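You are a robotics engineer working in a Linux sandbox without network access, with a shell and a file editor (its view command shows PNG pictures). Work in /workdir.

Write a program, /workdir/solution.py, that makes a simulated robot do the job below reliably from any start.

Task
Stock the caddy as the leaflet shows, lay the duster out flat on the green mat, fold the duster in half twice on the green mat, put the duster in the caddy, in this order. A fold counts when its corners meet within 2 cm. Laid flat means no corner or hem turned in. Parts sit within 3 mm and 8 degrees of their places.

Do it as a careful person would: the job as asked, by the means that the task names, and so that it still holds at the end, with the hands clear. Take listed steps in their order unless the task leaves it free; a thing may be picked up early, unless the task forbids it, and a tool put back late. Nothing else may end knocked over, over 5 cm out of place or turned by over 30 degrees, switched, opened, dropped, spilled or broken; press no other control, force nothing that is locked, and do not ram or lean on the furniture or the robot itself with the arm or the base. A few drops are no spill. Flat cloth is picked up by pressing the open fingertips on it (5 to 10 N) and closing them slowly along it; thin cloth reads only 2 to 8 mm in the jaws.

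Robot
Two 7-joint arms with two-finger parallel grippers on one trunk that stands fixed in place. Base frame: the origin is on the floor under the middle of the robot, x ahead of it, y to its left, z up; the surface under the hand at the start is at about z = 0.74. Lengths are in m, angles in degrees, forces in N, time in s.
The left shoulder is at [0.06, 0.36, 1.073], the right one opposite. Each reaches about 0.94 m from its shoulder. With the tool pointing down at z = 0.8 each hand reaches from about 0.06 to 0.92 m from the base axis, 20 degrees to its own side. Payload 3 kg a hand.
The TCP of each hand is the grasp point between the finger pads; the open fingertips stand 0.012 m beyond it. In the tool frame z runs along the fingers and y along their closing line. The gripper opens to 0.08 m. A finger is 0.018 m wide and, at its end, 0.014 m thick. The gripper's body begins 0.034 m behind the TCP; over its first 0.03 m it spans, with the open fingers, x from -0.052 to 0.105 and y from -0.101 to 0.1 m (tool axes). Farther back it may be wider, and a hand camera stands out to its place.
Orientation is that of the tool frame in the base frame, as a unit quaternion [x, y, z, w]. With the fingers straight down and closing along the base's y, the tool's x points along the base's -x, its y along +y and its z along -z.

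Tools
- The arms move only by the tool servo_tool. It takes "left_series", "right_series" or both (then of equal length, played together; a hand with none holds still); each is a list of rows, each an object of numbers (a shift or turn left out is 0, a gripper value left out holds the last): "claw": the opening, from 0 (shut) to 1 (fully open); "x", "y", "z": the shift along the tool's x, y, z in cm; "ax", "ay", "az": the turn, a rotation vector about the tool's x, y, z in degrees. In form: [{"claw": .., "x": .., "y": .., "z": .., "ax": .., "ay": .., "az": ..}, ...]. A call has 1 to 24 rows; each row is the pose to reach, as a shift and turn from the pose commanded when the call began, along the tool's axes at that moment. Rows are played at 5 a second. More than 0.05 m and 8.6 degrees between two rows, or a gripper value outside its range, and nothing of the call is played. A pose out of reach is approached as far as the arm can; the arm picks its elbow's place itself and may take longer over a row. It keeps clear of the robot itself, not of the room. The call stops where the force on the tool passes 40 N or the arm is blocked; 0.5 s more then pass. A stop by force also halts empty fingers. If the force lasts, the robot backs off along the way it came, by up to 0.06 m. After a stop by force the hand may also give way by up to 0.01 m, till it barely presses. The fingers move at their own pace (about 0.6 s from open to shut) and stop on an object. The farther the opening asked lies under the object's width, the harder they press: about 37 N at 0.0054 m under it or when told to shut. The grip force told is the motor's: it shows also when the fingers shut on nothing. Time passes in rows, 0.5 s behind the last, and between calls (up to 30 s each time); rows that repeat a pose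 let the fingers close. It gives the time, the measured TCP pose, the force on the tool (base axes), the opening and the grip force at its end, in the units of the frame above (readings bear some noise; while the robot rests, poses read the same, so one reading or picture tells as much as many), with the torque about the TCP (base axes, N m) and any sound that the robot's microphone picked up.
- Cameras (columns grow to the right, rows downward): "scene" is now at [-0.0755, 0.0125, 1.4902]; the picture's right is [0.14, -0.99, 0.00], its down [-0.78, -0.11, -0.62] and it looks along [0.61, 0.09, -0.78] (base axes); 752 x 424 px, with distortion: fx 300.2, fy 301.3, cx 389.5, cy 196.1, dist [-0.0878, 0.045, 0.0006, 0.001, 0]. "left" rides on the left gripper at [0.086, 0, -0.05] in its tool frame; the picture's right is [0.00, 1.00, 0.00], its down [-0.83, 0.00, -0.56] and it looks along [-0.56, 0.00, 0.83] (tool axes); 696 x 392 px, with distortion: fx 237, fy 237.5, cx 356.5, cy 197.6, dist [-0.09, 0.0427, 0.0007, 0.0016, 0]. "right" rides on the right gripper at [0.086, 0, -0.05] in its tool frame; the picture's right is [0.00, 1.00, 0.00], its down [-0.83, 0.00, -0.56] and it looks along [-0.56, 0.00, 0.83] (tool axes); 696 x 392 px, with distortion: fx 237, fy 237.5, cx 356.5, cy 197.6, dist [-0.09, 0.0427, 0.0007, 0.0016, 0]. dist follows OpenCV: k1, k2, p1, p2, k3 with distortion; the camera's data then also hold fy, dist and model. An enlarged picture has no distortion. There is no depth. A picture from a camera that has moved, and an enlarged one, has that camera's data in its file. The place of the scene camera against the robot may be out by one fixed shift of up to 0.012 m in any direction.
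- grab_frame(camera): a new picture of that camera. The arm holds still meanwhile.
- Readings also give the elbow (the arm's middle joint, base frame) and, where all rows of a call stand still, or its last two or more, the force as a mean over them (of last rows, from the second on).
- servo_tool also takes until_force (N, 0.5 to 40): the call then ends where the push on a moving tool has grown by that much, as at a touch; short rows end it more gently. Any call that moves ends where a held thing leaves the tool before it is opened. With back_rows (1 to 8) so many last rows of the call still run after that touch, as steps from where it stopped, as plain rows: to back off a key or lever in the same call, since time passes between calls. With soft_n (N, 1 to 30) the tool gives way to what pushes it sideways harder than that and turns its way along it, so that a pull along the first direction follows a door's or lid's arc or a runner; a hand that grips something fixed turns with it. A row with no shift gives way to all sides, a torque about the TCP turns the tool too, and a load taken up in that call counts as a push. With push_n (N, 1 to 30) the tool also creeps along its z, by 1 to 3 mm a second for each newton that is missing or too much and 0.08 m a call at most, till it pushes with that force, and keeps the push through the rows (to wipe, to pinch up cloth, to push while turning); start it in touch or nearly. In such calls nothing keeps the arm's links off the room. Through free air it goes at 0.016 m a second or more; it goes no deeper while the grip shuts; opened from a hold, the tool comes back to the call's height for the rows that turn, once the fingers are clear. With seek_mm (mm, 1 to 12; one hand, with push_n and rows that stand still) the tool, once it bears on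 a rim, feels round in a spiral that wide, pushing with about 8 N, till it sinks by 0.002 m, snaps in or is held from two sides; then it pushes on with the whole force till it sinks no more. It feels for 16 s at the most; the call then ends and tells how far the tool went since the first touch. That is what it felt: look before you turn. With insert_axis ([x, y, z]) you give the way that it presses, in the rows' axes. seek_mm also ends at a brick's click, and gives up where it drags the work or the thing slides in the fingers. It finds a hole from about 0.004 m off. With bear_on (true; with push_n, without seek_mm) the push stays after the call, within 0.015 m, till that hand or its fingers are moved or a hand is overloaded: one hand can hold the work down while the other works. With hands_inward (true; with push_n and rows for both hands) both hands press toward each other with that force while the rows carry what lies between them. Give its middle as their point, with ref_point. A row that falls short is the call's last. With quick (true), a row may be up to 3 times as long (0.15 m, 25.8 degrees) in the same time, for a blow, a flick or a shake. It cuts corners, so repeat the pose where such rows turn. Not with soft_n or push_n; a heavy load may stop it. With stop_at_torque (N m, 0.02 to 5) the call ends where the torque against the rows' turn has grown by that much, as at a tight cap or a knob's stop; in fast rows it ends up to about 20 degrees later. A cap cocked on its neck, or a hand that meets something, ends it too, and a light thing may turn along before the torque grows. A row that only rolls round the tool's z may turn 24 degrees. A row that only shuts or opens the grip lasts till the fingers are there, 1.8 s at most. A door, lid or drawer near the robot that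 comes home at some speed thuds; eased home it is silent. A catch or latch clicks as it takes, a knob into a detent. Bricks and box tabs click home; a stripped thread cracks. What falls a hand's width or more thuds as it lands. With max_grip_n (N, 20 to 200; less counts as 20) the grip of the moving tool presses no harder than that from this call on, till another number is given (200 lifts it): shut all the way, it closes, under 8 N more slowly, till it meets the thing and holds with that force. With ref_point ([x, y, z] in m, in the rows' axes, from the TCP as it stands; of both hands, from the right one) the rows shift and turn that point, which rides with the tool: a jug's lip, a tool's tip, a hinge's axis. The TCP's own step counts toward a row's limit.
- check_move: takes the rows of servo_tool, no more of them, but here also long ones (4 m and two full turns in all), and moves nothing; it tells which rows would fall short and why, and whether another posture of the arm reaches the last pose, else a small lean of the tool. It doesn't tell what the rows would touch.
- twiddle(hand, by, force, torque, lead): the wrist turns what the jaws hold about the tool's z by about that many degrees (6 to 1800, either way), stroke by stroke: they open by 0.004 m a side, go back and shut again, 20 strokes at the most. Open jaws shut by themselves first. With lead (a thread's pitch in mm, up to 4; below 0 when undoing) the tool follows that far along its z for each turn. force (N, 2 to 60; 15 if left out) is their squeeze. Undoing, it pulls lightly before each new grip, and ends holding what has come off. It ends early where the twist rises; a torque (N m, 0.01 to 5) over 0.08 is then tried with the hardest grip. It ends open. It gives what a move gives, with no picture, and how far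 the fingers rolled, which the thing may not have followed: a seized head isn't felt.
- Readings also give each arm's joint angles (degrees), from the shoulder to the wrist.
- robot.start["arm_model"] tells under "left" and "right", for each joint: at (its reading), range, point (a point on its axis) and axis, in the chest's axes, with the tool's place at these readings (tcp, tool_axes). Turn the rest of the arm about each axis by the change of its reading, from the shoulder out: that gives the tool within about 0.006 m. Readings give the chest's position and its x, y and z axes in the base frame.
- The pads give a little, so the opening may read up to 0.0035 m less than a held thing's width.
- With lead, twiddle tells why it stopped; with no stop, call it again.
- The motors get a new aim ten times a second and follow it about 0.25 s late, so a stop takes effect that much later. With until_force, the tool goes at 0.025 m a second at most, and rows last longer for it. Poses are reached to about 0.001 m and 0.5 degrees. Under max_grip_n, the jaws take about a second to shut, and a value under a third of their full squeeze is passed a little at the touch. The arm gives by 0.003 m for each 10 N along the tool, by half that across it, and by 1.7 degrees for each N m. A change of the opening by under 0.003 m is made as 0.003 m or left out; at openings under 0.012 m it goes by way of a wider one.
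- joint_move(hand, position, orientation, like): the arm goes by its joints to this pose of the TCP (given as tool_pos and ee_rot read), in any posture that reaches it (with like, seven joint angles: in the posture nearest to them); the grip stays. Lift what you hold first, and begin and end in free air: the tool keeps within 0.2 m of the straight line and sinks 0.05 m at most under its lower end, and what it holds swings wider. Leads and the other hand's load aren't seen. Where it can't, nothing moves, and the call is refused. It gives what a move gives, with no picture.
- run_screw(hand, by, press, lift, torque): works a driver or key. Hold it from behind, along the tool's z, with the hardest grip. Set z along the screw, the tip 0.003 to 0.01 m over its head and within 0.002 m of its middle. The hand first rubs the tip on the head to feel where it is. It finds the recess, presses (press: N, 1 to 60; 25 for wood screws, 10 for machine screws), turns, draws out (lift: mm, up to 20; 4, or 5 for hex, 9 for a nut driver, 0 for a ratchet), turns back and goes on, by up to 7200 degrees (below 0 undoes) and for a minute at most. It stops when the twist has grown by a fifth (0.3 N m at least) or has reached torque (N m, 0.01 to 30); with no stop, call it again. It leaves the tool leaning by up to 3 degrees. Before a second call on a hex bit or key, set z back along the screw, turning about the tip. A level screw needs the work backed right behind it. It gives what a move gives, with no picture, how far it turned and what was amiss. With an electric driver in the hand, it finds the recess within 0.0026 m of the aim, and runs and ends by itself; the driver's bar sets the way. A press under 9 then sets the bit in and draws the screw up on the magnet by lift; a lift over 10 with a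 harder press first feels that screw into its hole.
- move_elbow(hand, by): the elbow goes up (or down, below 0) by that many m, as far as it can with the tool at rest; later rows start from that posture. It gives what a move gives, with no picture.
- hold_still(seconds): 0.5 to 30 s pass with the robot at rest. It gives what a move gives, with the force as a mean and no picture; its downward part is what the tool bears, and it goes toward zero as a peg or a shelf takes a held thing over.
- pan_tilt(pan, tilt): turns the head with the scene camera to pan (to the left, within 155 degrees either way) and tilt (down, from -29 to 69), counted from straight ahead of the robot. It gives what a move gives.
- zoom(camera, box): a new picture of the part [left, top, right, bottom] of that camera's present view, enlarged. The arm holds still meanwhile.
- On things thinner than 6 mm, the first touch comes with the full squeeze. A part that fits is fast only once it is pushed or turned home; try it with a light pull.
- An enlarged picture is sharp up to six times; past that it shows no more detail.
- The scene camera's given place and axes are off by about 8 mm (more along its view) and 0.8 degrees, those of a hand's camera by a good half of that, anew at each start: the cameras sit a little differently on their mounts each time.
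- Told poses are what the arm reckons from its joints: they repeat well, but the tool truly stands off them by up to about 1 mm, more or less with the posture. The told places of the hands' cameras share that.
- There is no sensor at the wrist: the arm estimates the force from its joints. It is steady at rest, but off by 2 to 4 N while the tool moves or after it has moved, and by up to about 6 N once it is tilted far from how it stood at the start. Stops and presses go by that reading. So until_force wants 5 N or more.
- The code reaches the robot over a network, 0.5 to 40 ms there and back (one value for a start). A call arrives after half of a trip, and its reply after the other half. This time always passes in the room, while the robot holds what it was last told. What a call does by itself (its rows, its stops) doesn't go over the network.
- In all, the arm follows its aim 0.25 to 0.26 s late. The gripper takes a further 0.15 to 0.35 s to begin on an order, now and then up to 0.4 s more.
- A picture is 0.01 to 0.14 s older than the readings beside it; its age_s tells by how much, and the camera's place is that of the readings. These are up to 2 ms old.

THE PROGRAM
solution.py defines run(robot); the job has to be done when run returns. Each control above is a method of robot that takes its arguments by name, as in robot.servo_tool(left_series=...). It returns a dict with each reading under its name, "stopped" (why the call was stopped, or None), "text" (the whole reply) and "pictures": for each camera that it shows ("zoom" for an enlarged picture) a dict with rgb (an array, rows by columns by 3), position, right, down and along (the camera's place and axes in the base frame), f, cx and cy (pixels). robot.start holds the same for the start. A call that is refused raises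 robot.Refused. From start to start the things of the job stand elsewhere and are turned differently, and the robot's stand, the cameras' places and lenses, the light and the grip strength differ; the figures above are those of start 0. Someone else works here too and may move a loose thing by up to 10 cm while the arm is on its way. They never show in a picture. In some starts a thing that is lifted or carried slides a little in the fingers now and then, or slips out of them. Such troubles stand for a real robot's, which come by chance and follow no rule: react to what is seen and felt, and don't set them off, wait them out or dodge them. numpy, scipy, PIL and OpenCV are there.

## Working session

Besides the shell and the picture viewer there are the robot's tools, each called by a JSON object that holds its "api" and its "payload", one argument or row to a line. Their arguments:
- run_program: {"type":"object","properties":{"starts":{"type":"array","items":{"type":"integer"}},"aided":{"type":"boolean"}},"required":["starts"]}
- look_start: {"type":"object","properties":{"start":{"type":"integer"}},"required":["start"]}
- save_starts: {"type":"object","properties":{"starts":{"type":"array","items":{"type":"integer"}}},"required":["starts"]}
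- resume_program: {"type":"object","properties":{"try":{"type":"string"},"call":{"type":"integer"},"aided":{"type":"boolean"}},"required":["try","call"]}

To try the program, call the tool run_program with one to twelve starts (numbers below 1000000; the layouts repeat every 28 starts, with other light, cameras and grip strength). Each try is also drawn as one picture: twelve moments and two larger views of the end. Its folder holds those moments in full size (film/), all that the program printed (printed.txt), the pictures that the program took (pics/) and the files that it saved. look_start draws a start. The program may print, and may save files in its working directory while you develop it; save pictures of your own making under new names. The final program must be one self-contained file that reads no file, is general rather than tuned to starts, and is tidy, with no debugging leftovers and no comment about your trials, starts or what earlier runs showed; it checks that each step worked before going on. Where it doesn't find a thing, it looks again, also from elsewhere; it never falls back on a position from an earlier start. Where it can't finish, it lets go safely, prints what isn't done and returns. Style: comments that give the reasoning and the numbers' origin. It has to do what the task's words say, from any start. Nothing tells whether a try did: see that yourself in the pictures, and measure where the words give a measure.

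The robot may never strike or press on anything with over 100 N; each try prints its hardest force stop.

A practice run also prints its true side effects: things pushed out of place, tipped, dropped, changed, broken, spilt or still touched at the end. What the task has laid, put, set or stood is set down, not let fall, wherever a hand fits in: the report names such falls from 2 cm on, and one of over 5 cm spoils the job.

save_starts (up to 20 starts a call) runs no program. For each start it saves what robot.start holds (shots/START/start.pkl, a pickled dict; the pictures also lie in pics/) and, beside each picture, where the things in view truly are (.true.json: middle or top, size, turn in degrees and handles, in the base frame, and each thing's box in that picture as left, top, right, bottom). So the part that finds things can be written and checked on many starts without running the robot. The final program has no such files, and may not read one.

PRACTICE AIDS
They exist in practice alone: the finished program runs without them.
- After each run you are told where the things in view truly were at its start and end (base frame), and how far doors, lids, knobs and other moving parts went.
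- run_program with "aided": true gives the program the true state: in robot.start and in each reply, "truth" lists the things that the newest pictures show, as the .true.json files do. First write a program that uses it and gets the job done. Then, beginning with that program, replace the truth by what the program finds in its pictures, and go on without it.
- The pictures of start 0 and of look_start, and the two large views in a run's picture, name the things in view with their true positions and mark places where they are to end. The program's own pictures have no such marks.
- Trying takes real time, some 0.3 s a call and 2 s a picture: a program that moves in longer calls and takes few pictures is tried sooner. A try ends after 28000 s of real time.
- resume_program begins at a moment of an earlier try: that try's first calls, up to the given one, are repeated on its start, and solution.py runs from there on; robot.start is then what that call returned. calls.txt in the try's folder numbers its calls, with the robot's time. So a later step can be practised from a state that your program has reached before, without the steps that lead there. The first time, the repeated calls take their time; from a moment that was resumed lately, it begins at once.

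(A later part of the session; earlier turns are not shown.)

View /workdir/view/m.png

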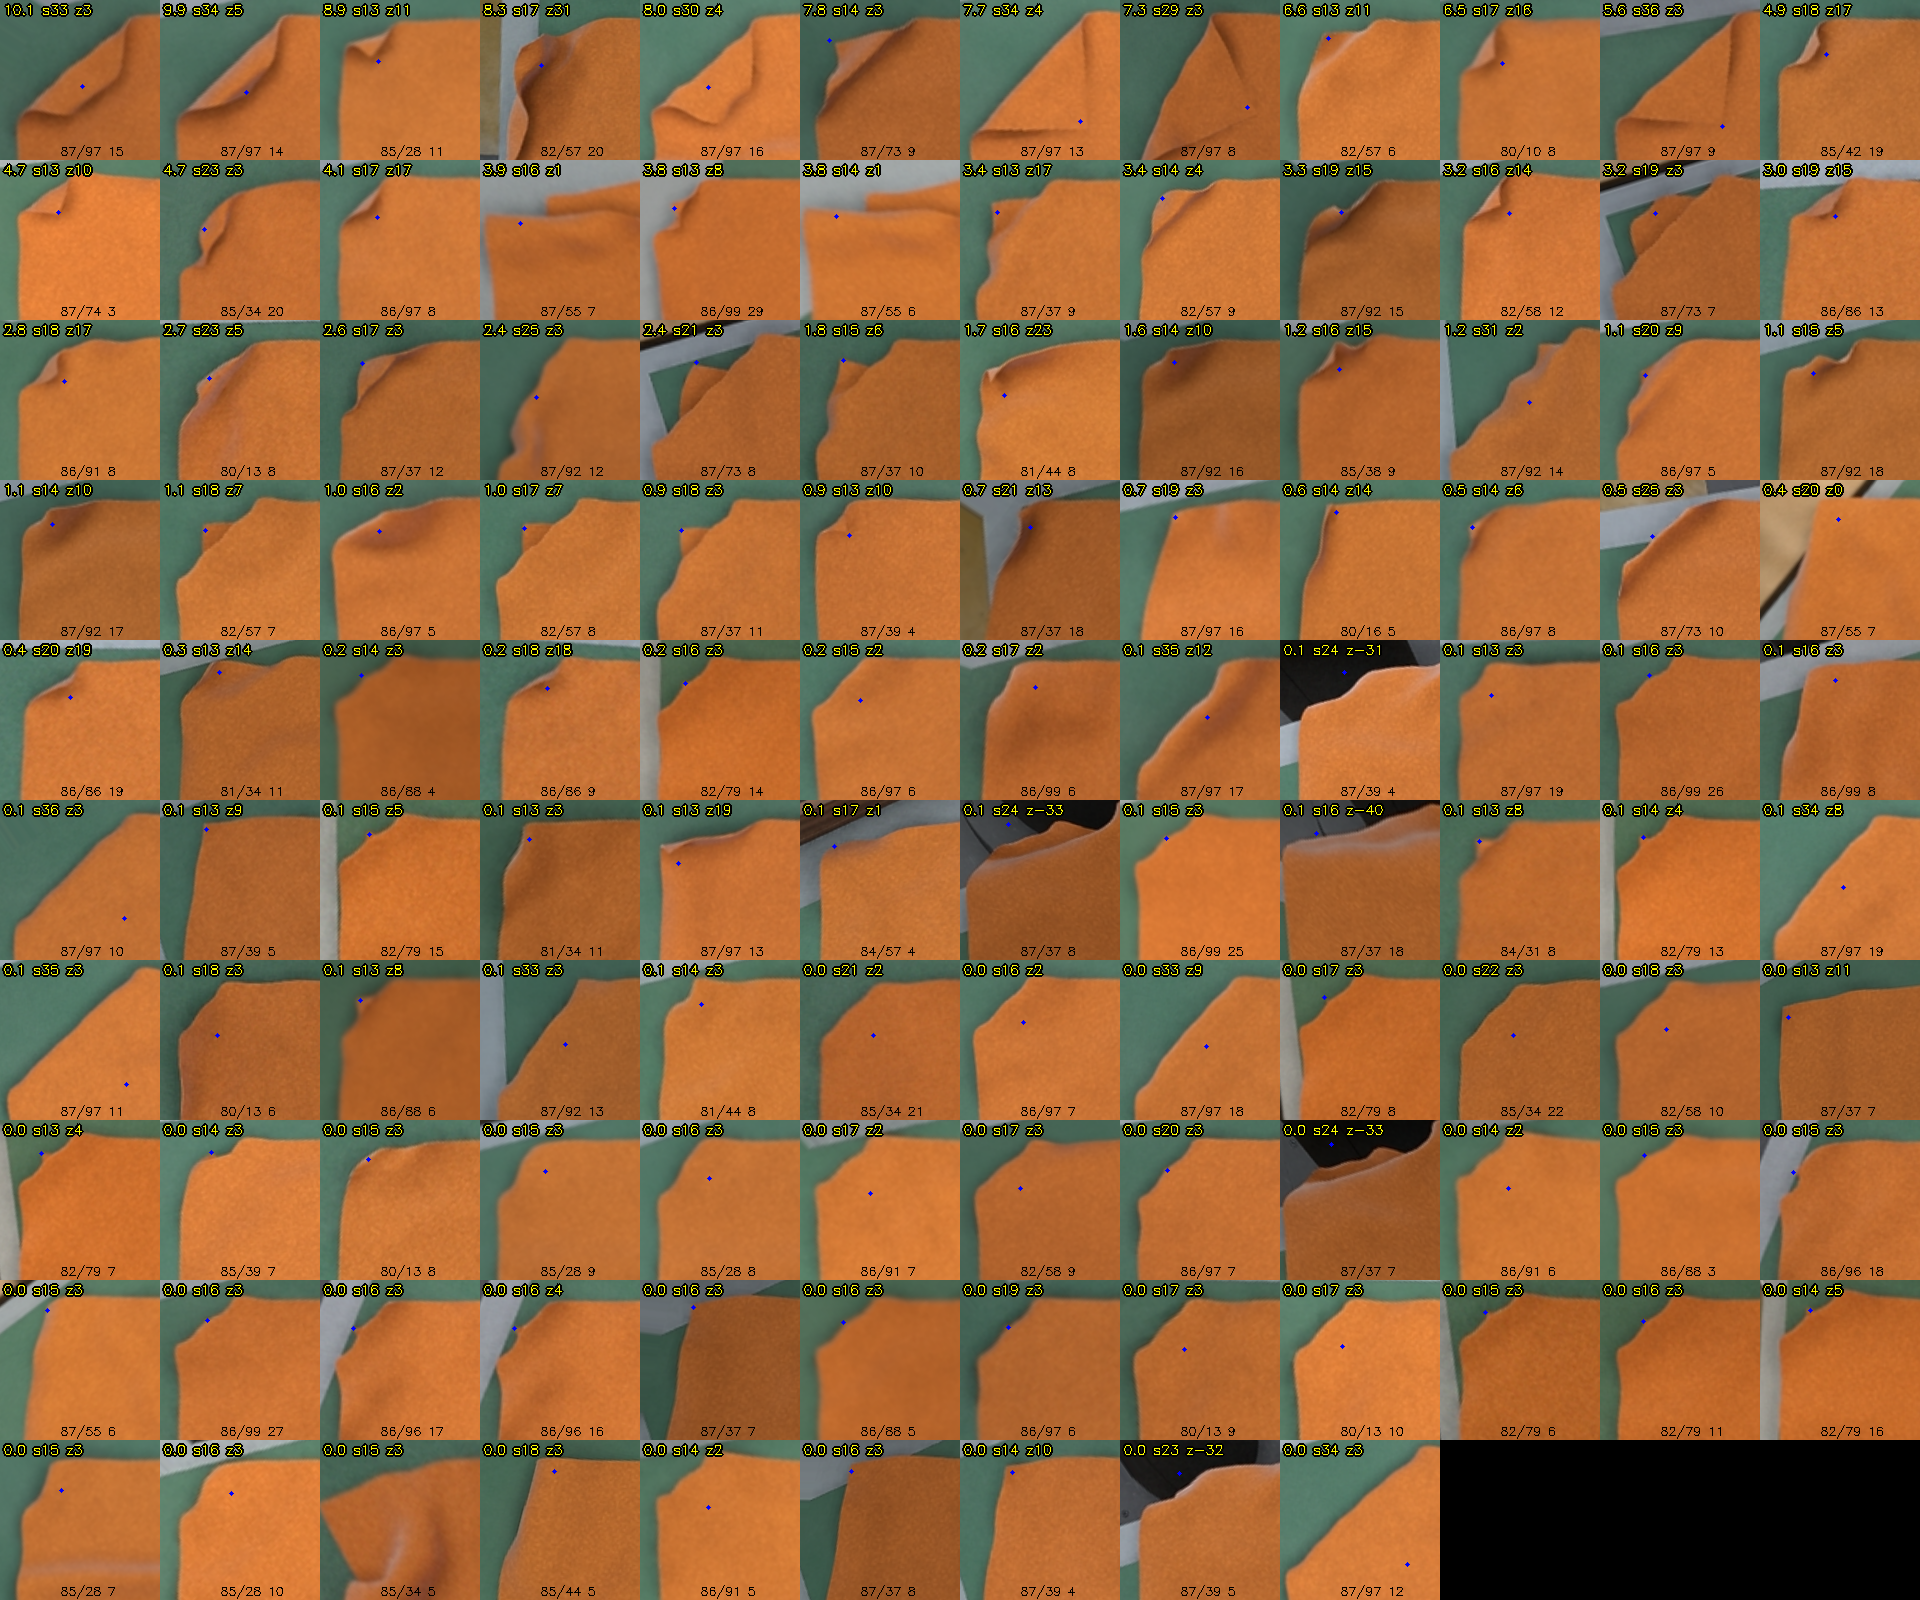

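```bash
cd /workdir; for r in runs/08[567]_start*; do awk -v r=${r:5} '/^RESULT +(pat|stow|fold2|dab|crease|nudge).*gap/ {last=$0} /^RESULT corner gap/ {print r, last, "| est", $5, "true", $7}' $r/log.txt; done | sed 's/RESULT *//' | cut -c1-200
```

```text
086_start73 pat gap 16 (13) (0,0,z3) (-1,5,z6) (-6,5,z13) (-7,11,z12) area 0.267 [135, 126, 126, 129] [7, 2, 1, 1] | est 13.1 true 16.6
086_start73 stow gap 23 (22) (0,0,z7) (-8,17,z7) (-19,11,z14) (-15,7,z15) area 0.254 [141, 121, 128, 117] [7, 13, 0, 1] | est 20.6 true 23.9
086_start74 pat gap 32 (30) (0,0,z3) (5,-4,z8) (2,13,z10) (-3,24,z19) area 0.267 [122, 129, 132, 138] [8, 6, 3, 2] | est 31.1 true 32.5
086_start79 pat gap 16 (11) (0,0,z3) (-1,0,z4) (-7,8,z15) (-6,3,z14) area 0.271 [137, 127, 130, 128] [3, 5, 3, 1] | est 16.5 true 16.6
086_start79 stow gap 20 (15) (0,0,z6) (-1,0,z8) (-8,8,z20) (-11,10,z20) area 0.281 [141, 131, 129, 129] [5, 6, 3, 1] | est 21.6 true 21.0
086_start88 pat gap 19 (19) (0,0,z3) (-2,0,z6) (0,-18,z9) (0,-12,z10) area 0.275 [134, 130, 133, 128] [1, 2, 1, 4] | est 10.8 true 19.9
086_start88 pat gap 13 (7) (0,0,z3) (0,2,z9) (-3,6,z14) (0,5,z14) area 0.269 [127, 133, 130, 129] [2, 4, 2, 1] | est 13.4 true 13.4
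086_start88 stow gap 23 (23) (0,0,z7) (2,0,z13) (-17,11,z14) (-17,13,z15) area 0.270 [131, 142, 132, 117] [3, 10, 11, 4] | est 24.2 true 23.6
086_start89 pat gap 17 (15) (0,0,z3) (-2,-3,z3) (-8,-7,z3) (-11,-10,z11) area 0.276 [140, 135, 127, 126] [1, 14, 1, 1] | est 11.6 true 17.2
086_start89 stow gap 16 (13) (0,0,z7) (-1,0,z7) (-9,-9,z7) (-8,-8,z18) area 0.279 [138, 133, 130, 127] [1, 10, 1, 1] | est 13.6 true 16.3
086_start91 pat gap 18 (11) (0,0,z4) (-1,0,z10) (0,9,z7) (-2,10,z19) area 0.271 [129, 131, 133, 129] [1, 2, 5, 1] | est 19.8 true 18.6
086_start91 pat gap 19 (8) (0,0,z4) (-2,-3,z7) (0,-4,z8) (0,4,z23) area 0.269 [129, 130, 132, 128] [1, 2, 4, 0] | est 23.6 true 19.5
086_start92 pat gap 15 (15) (0,0,z4) (-2,0,z4) (-8,-3,z3) (-3,10,z7) area 0.267 [133, 124, 128, 134] [9, 2, 2, 1] | est 15.6 true 15.8
086_start92 stow gap 17 (17) (0,0,z12) (-3,14,z9) (-9,7,z7) (0,-2,z8) area 0.253 [137, 123, 122, 123] [8, 12, 1, 3] | est 13.3 true 17.1
086_start96 pat gap 21 (19) (0,0,z5) (4,-4,z16) (-4,12,z8) (-2,7,z9) area 0.273 [133, 127, 128, 136] [7, 1, 1, 1] | est 10.3 true 21.0
086_start96 stow gap 20 (18) (0,0,z9) (7,-13,z20) (-1,2,z11) (-1,0,z19) area 0.269 [135, 118, 127, 141] [10, 2, 3, 3] | est 21.4 true 20.1
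086_start97 pat gap 23 (22) (0,0,z2) (-10,-19,z9) (-20,-5,z10) (-17,-4,z14) area 0.277 [138, 126, 129, 135] [9, 1, 0, 1] | est 17.0 true 23.3
086_start97 stow gap 20 (20) (0,0,z6) (1,-1,z14) (-10,14,z13) (-6,7,z19) area 0.275 [141, 127, 126, 132] [10, 2, 1, 2] | est 19.9 true 20.3
086_start99 pat gap 17 (12) (0,0,z4) (-2,-7,z3) (-3,-5,z3) (1,4,z16) area 0.273 [129, 131, 133, 130] [1, 3, 6, 6] | est 18.1 true 17.7
086_start99 pat gap 16 (16) (0,0,z4) (7,14,z3) (-6,6,z4) (-3,9,z12) area 0.269 [134, 129, 128, 128] [2, 6, 2, 1] | est 17.8 true 16.7
086_start99 stow gap 27 (27) (0,0,z9) (9,19,z8) (-8,0,z7) (-4,0,z16) area 0.263 [136, 118, 128, 127] [7, 2, 1, 0] | est 14.7 true 27.6
087_start28 pat gap 9 (8) (0,0,z6) (-1,3,z6) (1,-3,z10) (0,-1,z13) area 0.266 [127, 126, 130, 132] [3, 1, 3, 2] | est 13.7 true 9.3
087_start28 pat gap 15 (15) (0,0,z14) (-2,14,z9) (-3,13,z13) (-1,6,z17) area 0.268 [131, 129, 131, 130] [6, 6, 5, 2] | est 16.6 true 15.9
087_start31 pat gap 13 (10) (0,0,z3) (1,3,z4) (2,1,z5) (-2,9,z12) area 0.264 [129, 128, 129, 127] [3, 1, 2, 0] | est 15.9 true 13.5
087_start31 crease top 24->38 gap 19 (19) (0,0,z6) (0,-2,z7) (3,-4,z8) (-10,6,z7) area 0.214 [151, 131, 89, 114] [16, 8, 15, 2] | est 14.5 true 19.2
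087_start34 pat gap 11 (7) (0,0,z3) (-1,-1,z7) (2,1,z14) (0,5,z10) area 0.264 [129, 128, 128, 128] [3, 0, 3, 1] | est 12.1 true 11.4
087_start34 nudge(2,-5)F1 gap 10 (5) (0,0,z7) (-2,-2,z11) (0,0,z17) (-3,2,z15) area 0.277 [130, 136, 131, 129] [1, 2, 4, 1] | est 11.0 true 10.0
087_start55 pat gap 10 (2) (0,0,z3) (0,0,z3) (0,-2,z7) (-1,0,z13) area 0.263 [132, 127, 127, 127] [2, 2, 3, 2] | est 14.6 true 10.2
087_start55 pat gap 12 (10) (0,0,z7) (0,0,z7) (1,-6,z12) (-1,3,z17) area 0.277 [131, 128, 127, 141] [3, 2, 1, 5] | est 13.4 true 12.1
087_start73 pat gap 20 (20) (0,0,z3) (0,2,z4) (5,-17,z3) (2,-17,z3) area 0.279 [129, 136, 131, 133] [1, 4, 2, 3] | est 2.0 true 20.6
087_start73 crease top 33->33 gap 23 (23) (0,0,z7) (-1,21,z8) (-1,-1,z8) (-3,0,z8) area 0.263 [133, 118, 130, 133] [4, 4, 0, 7] | est 4.5 true 23.0
087_start74 pat gap 14 (12) (0,0,z3) (-2,-3,z4) (2,7,z6) (5,4,z13) area 0.272 [132, 132, 128, 131] [4, 2, 1, 3] | est 4.0 true 14.5
087_start74 crease top 30->22 gap 10 (6) (0,0,z7) (-1,-6,z7) (2,-3,z8) (0,-2,z17) area 0.270 [134, 129, 130, 128] [2, 2, 4, 3] | est 13.1 true 10.8
087_start89 pat gap 22 (21) (0,0,z4) (-1,0,z5) (4,-18,z5) (8,-18,z11) area 0.280 [132, 135, 131, 133] [7, 1, 2, 2] | est 8.8 true 22.6
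087_start89 crease top 27->52 gap 34 (34) (0,0,z7) (-2,-5,z7) (9,-32,z7) (2,-29,z8) area 0.224 [149, 140, 74, 133] [17, 10, 7, 6] | est 10.4 true 34.2
087_start91 pat gap 14 (10) (0,0,z5) (0,0,z6) (4,2,z12) (7,6,z16) area 0.264 [129, 127, 129, 128] [1, 1, 3, 2] | est 18.0 true 14.9
087_start91 pat gap 13 (12) (0,0,z8) (1,-5,z8) (6,-8,z15) (-1,0,z19) area 0.280 [136, 139, 130, 128] [3, 6, 6, 4] | est 15.2 true 13.2
```

```bash
cd /workdir; grep -hE "^RESULT +(pat|stow) gap|NOT NEAT" runs/08[56]_start*/log.txt | cut -c1-150
```

```text
RESULT   pat gap 14 (12) (0,0,z3) (0,5,z10) (-5,6,z13) (-3,11,z11) area 0.267 [133, 128, 127, 128] [4, 2, 1, 1]
RESULT stow gap 14 (12) (0,0,z11) (-1,10,z14) (-7,9,z17) (-6,10,z19) area 0.263 [136, 121, 129, 127] [9, 4, 1, 3]
RESULT   pat gap 9 (8) (0,0,z3) (0,-2,z7) (-7,0,z9) (-5,3,z10) area 0.273 [136, 128, 127, 132] [5, 2, 1, 2]
RESULT stow gap 9 (5) (0,0,z7) (0,2,z10) (-5,0,z10) (-1,0,z16) area 0.277 [135, 132, 130, 128] [1, 5, 1, 1]
RESULT   pat gap 10 (9) (0,0,z3) (-2,-2,z9) (-9,1,z4) (-7,2,z10) area 0.270 [134, 127, 129, 130] [4, 2, 2, 1]
RESULT stow gap 12 (12) (0,0,z7) (-5,11,z7) (-8,0,z8) (-7,1,z15) area 0.258 [138, 120, 123, 126] [7, 3, 1, 1]
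RESULT   pat gap 10 (10) (0,0,z3) (-1,2,z3) (-6,-1,z3) (0,-7,z7) area 0.267 [134, 130, 128, 124] [4, 9, 1, 1]
RESULT stow gap 10 (7) (0,0,z7) (0,1,z7) (-6,1,z8) (-1,0,z17) area 0.272 [139, 130, 129, 126] [3, 10, 1, 2]
RESULT   pat gap 13 (13) (0,0,z3) (-2,-1,z6) (-12,-1,z7) (-7,-4,z8) area 0.273 [138, 132, 129, 126] [0, 13, 0, 2]
RESULT stow gap 12 (11) (0,0,z7) (-3,-1,z11) (-10,1,z13) (-8,0,z14) area 0.280 [139, 131, 130, 129] [0, 8, 1, 3]
RESULT   pat gap 16 (9) (0,0,z3) (-1,0,z8) (3,4,z6) (4,6,z18) area 0.266 [129, 130, 129, 127] [0, 2, 1, 1]
RESULT stow gap 33 (32) (0,0,z10) (2,-1,z14) (1,6,z13) (-9,27,z21) area 0.264 [140, 131, 124, 122] [4, 15, 3, 5]
RESULT   pat gap 12 (12) (0,0,z3) (-2,-3,z3) (0,-10,z6) (2,-11,z6) area 0.266 [126, 129, 131, 128] [3, 3, 3, 1]
RESULT stow gap 12 (11) (0,0,z7) (-2,0,z7) (0,-6,z12) (7,-6,z13) area 0.269 [131, 129, 130, 127] [0, 4, 3, 1]
RESULT   pat gap 29 (29) (0,0,z3) (4,-4,z5) (24,16,z7) (2,0,z17) area 0.267 [129, 128, 130, 129] [2, 4, 1, 1]
RESULT stow gap 31 (28) (0,0,z7) (1,4,z8) (19,16,z11) (-3,0,z24) area 0.267 [137, 125, 127, 129] [7, 2, 3, 2]
RESULT   pat gap 26 (18) (0,0,z3) (-1,4,z3) (1,4,z6) (-3,18,z21) area 0.268 [128, 128, 135, 128] [1, 1, 8, 2]
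RESULT stow gap 28 (23) (0,0,z11) (12,0,z8) (13,1,z12) (7,22,z25) area 0.257 [136, 127, 119, 124] [3, 3, 1, 1]
RESULT   pat gap 37 (37) (0,0,z3) (-36,9,z3) (-22,2,z17) (-22,10,z10) area 0.270 [132, 123, 139, 130] [5, 2, 3, 12]
RESULT NOT NEAT 0.125 0.0 area 0.270 [132. 123. 139. 130.]
RESULT stow gap 67 (66) (0,0,z6) (-34,0,z17) (-61,31,z18) (-55,32,z20) area 0.266 [130, 126, 133, 131] [11, 7, 11, 4]
RESULT NOT NEAT 0.25 0.002 area 0.546 [124. 264. 136. 259.]
RESULT   pat gap 36 (32) (0,0,z4) (0,-14,z3) (0,-1,z9) (29,0,z18) area 0.285 [143, 134, 136, 128] [15, 2, 5, 4]
RESULT NOT NEAT 0.125 0.0 area 0.285 [143. 134. 136. 128.]
RESULT NOT NEAT 0.125 0.004 area 0.285 [143. 134. 136. 128.]
RESULT stow gap 35 (32) (0,0,z7) (0,-14,z7) (-4,12,z14) (20,11,z21) area 0.287 [141, 145, 127, 132] [11, 5, 5, 2]
RESULT NOT NEAT 0.25 0.002 area 0.555 [140. 264. 123. 269.]
RESULT   pat gap 40 (40) (0,0,z3) (-28,24,z16) (-16,7,z10) (-20,36,z6) area 0.291 [142, 141, 129, 137] [18, 8, 10, 4]
RESULT NOT NEAT 0.125 0.0 area 0.291 [142. 141. 129. 137.]
RESULT   pat gap 8 (8) (0,0,z4) (-3,-5,z7) (-8,-2,z6) (-5,-3,z10) area 0.269 [134, 127, 131, 128] [5, 2, 3, 1]
RESULT stow gap 15 (12) (0,0,z7) (-6,0,z8) (-9,-7,z7) (-9,-8,z15) area 0.275 [135, 125, 132, 132] [8, 2, 1, 0]
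RESULT   pat gap 16 (13) (0,0,z3) (-1,5,z6) (-6,5,z13) (-7,11,z12) area 0.267 [135, 126, 126, 129] [7, 2, 1, 1]
RESULT stow gap 23 (22) (0,0,z7) (-8,17,z7) (-19,11,z14) (-15,7,z15) area 0.254 [141, 121, 128, 117] [7, 13, 0, 1]
RESULT   pat gap 22 (22) (0,0,z3) (-3,1,z3) (-3,-20,z6) (0,-15,z18) area 0.277 [130, 133, 129, 135] [0, 2, 1, 3]
RESULT NOT NEAT (0.25, 0.003) area 0.531 [130. 258. 123. 275.]
RESULT NOT NEAT (0.25, 0.003) area 0.567 [138. 259. 136. 265.]
RESULT   pat gap 32 (30) (0,0,z3) (5,-4,z8) (2,13,z10) (-3,24,z19) area 0.267 [122, 129, 132, 138] [8, 6, 3, 2]
RESULT   pat gap 30 (30) (0,0,z4) (-14,-10,z3) (-24,-17,z3) (-18,-23,z4) area 0.276 [137, 134, 129, 126] [3, 11, 0, 1]
RESULT   pat gap 16 (11) (0,0,z3) (-1,0,z4) (-7,8,z15) (-6,3,z14) area 0.271 [137, 127, 130, 128] [3, 5, 3, 1]
RESULT stow gap 20 (15) (0,0,z6) (-1,0,z8) (-8,8,z20) (-11,10,z20) area 0.281 [141, 131, 129, 129] [5, 6, 3, 1]
RESULT NOT NEAT (0.25, 0.003) area 0.558 [129. 259. 139. 261.]
RESULT   pat gap 19 (19) (0,0,z3) (-2,0,z6) (0,-18,z9) (0,-12,z10) area 0.275 [134, 130, 133, 128] [1, 2, 1, 4]
RESULT stow gap 108 (101) (0,0,z52) (11,-3,z50) (40,-93,z14) (42,-70,z12) area 0.338 [157, 141, 136, 193] [21, 29, 21, 24]
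RESULT NOT NEAT (0.125, 0.005) area 0.338 [157. 141. 136. 193.]
RESULT   pat gap 13 (7) (0,0,z3) (0,2,z9) (-3,6,z14) (0,5,z14) area 0.269 [127, 133, 130, 129] [2, 4, 2, 1]
RESULT stow gap 23 (23) (0,0,z7) (2,0,z13) (-17,11,z14) (-17,13,z15) area 0.270 [131, 142, 132, 117] [3, 10, 11, 4]
RESULT   pat gap 17 (15) (0,0,z3) (-2,-3,z3) (-8,-7,z3) (-11,-10,z11) area 0.276 [140, 135, 127, 126] [1, 14, 1, 1]
RESULT stow gap 16 (13) (0,0,z7) (-1,0,z7) (-9,-9,z7) (-8,-8,z18) area 0.279 [138, 133, 130, 127] [1, 10, 1, 1]
RESULT   pat gap 18 (11) (0,0,z4) (-1,0,z10) (0,9,z7) (-2,10,z19) area 0.271 [129, 131, 133, 129] [1, 2, 5, 1]
RESULT   pat gap 19 (8) (0,0,z4) (-2,-3,z7) (0,-4,z8) (0,4,z23) area 0.269 [129, 130, 132, 128] [1, 2, 4, 0]
RESULT   pat gap 15 (15) (0,0,z4) (-2,0,z4) (-8,-3,z3) (-3,10,z7) area 0.267 [133, 124, 128, 134] [9, 2, 2, 1]
RESULT stow gap 17 (17) (0,0,z12) (-3,14,z9) (-9,7,z7) (0,-2,z8) area 0.253 [137, 123, 122, 123] [8, 12, 1, 3]
RESULT   pat gap 21 (19) (0,0,z5) (4,-4,z16) (-4,12,z8) (-2,7,z9) area 0.273 [133, 127, 128, 136] [7, 1, 1, 1]
RESULT stow gap 20 (18) (0,0,z9) (7,-13,z20) (-1,2,z11) (-1,0,z19) area 0.269 [135, 118, 127, 141] [10, 2, 3, 3]
RESULT   pat gap 185 (185) (0,0,z3) (0,2,z14) (23,7,z9) (-37,181,z3) area 0.363 [141, 159, 147, 205] [8, 25, 1, 10]
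RESULT NOT NEAT (0.125, 0.003) area 0.363 [141. 159. 147. 205.]
RESULT   pat gap 23 (22) (0,0,z2) (-10,-19,z9) (-20,-5,z10) (-17,-4,z14) area 0.277 [138, 126, 129, 135] [9, 1, 0, 1]
RESULT stow gap 20 (20) (0,0,z6) (1,-1,z14) (-10,14,z13) (-6,7,z19) area 0.275 [141, 127, 126, 132] [10, 2, 1, 2]
RESULT   pat gap 17 (12) (0,0,z4) (-2,-7,z3) (-3,-5,z3) (1,4,z16) area 0.273 [129, 131, 133, 130] [1, 3, 6, 6]
RESULT   pat gap 16 (16) (0,0,z4) (7,14,z3) (-6,6,z4) (-3,9,z12) area 0.269 [134, 129, 128, 128] [2, 6, 2, 1]
RESULT stow gap 27 (27) (0,0,z9) (9,19,z8) (-8,0,z7) (-4,0,z16) area 0.263 [136, 118, 128, 127] [7, 2, 1, 0]
```

```bash
cd /workdir; cp -r src src_bak_087; cat dev/t71.py | cut -c1-260; cat mk.sh; cat dev/fake*.py 2>/dev/null | cut -c1-200 | head -80; grep -n "def look_from" -A32 src/*.py | cut -c1-220
```

```text
src=open('/workdir/dev/t20.py').read().split("for n in map")[0]; exec(src)
os.chdir('/tmp')
for n in map(int,sys.argv[1:]):
    F,rig,s=setup2(n); d=Duster(rig,s); rig.n=0; d.has_cloth=lambda h: True; s.follow_caddy=lambda: None
    K=np.array([[-1,-1],[1,-1],[1,1],[-1,1]])
    if hasattr(S,'LAST'): S.LAST.update(im=np.zeros((300,300,3),np.uint8),K=np.random.rand(4,3))
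    S.thing=lambda *a: dict(own_corners=np.random.rand(4,3),lies_open=1,top_z=1)
    def look(e):
        c=d.creases
        d.shape=poly(K*.1275) if not c else poly(K*[.064,.1275]@np.array([c[0],leftward(c[0])])) if len(c)==1 else poly(K*.064@np.array(c)+([-.03,.31] if e[1]>.2 else 0))
        if not c: d.shape.shortfalls[1]=0.008
        return d.shape
    d.look=look; S.DEV.update(tray="cpdnn",order="cdp",cap=0); rig.last["t"]=0; S._spread=S._spread; d.corner_gap=lambda: 0.01; d.run(); print(n,'done',F.t,F.short[:3])
#!/bin/bash
# usage: mk.sh [dev files...]  -> solution.py
cd /workdir; cat src/*.py "$@" > solution.py; mkdir -p /tmp/chk; cd /tmp/chk
python3 - <<'PY'
import runpy, builtins, ast, symtable
g = runpy.run_path('/workdir/solution.py'); src = open('/workdir/solution.py').read()
def walk(t):
    for s in t.get_symbols():
        if s.is_global() and s.is_referenced() and s.get_name() not in g and not hasattr(builtins, s.get_name()): print('UNDEFINED', t.get_name(), s.get_name())
    for c in t.get_children(): walk(c)
walk(symtable.symtable(src, 'solution.py', 'exec')); print('built', src.count('\n'), 'lines; run' if 'run' in g else 'lines; NO run')
PY
"""A kinematic stand-in for the robot: checks rows and planning without the simulator."""
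import pickle, numpy as np, json, glob
from scipy.spatial.transform import Rotation
class Fake:
    class Refused(Exception): pass
    def __init__(s, n, S):
        s.start = pickle.load(open('/workdir/shots/%d/start.pkl' % n, 'rb')); s.S = S
        s.arms = {h: S.Arm(s.start['arm_model'][h], np.array(s.start['chest position']), np.eye(3)) for h in S.HANDS}
        s.q = {h: np.radians(s.start[h + '_joint angles'])[None] for h in S.HANDS}; s.w = {h: 0.08 for h in S.HANDS}; s.t = 0; s.trace = []; s.short = []
        s.T = {}
        for f in glob.glob('/workdir/shots/%d/pics/*.true.json' % n):
            for t in json.load(open(f))['things']: s.T[t['name']] = t
    def read(s):
        r = dict(t=round(s.t, 1), stopped=None, text='')
        for h in s.q:
            p, R = s.arms[h].forward(s.q[h])[:2]
            r.update({h + '_tool_pos': p[0].tolist(), h + '_ee_rot': Rotation.from_matrix(R[0]).as_quat().tolist(), h + '_joint angles': np.degrees(s.q[h][0]).round(2).tolist(), h + '_width': s.w[h], 
        return r
    def servo_tool(s, left_series=None, right_series=None, **k):
        ser = {h: x for h, x in (('left', left_series), ('right', right_series)) if x}
        base = {h: [a[0] for a in s.arms[h].forward(s.q[h])[:2]] for h in ser}; prev = dict(base)
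        n = len(next(iter(ser.values()))); assert 1 <= n <= 24 and all(len(x) == n for x in ser.values())
        for i in range(n):
            for h, rows in ser.items():
                g = rows[i].get; p0, R0 = base[h]
                p = p0 + R0 @ np.array([g('x', 0), g('y', 0), g('z', 0)]) / 100; R = R0 @ Rotation.from_rotvec([g('ax', 0), g('ay', 0), g('az', 0)], degrees=True).as_matrix()
                assert np.linalg.norm(p - prev[h][0]) < 0.05 + 1e-9 or s.short, 'shift'
                assert s.S.angle_between(R, prev[h][1]) < 8.6 or s.short, 'turn'
                prev[h] = p, R
                s.q[h], m = s.arms[h].solve(p[None], R[None], s.q[h], 5)
                if m[0] > 0.003: s.short.append((round(s.t, 1), h, round(float(m[0]), 3)))
                if 'claw' in rows[i]: s.w[h] = rows[i]['claw'] * 0.08
            s.t += 0.2; s.trace.append((s.t, dict(s.q), dict(s.w)))
        s.t += 0.5
        return s.read()
    def hold_still(s, seconds): s.t += seconds; return s.read()
    def joint_move(s, hand, position, orientation, like): s.q[hand] = np.radians(like)[None]; return s.read()
src/30_arm.py:345:def look_from(rig, hands, target, distance, sides=range(0, 360, 15), leans=(22, 10, 0), opening=None):
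src/30_arm.py-346-    """Look at the target from the first of the leans that comes easily to one of these hands."""
src/30_arm.py-347-    options = []
src/30_arm.py-348-    for hand in hands:
src/30_arm.py-349-        poses = [vantage(target, distance, side, lean) for lean in leans for side in sides]
src/30_arm.py-350-        cost, q = rig.weigh(hand, [[pose] for pose in poses])
src/30_arm.py-351-        cost += rig.effort(hand, q[:, 0]) + 0.8 * np.repeat(np.arange(len(leans)), len(sides))
src/30_arm.py-352-        i = np.argmin(cost)
src/30_arm.py-353-        options.append((cost[i], hand, poses[i], q[i, 0]))
src/30_arm.py-354-    _, hand, pose, posture = min(options, key=lambda option: option[0])
src/30_arm.py-355-    rig.park(other(hand))
src/30_arm.py-356-    rig.travel(hand, pose, posture, opening=opening)
src/30_arm.py-357-    rig.straighten(hand, 0.6)
src/30_arm.py-358-    return rig.look(hand)
src/30_arm.py-359-
```

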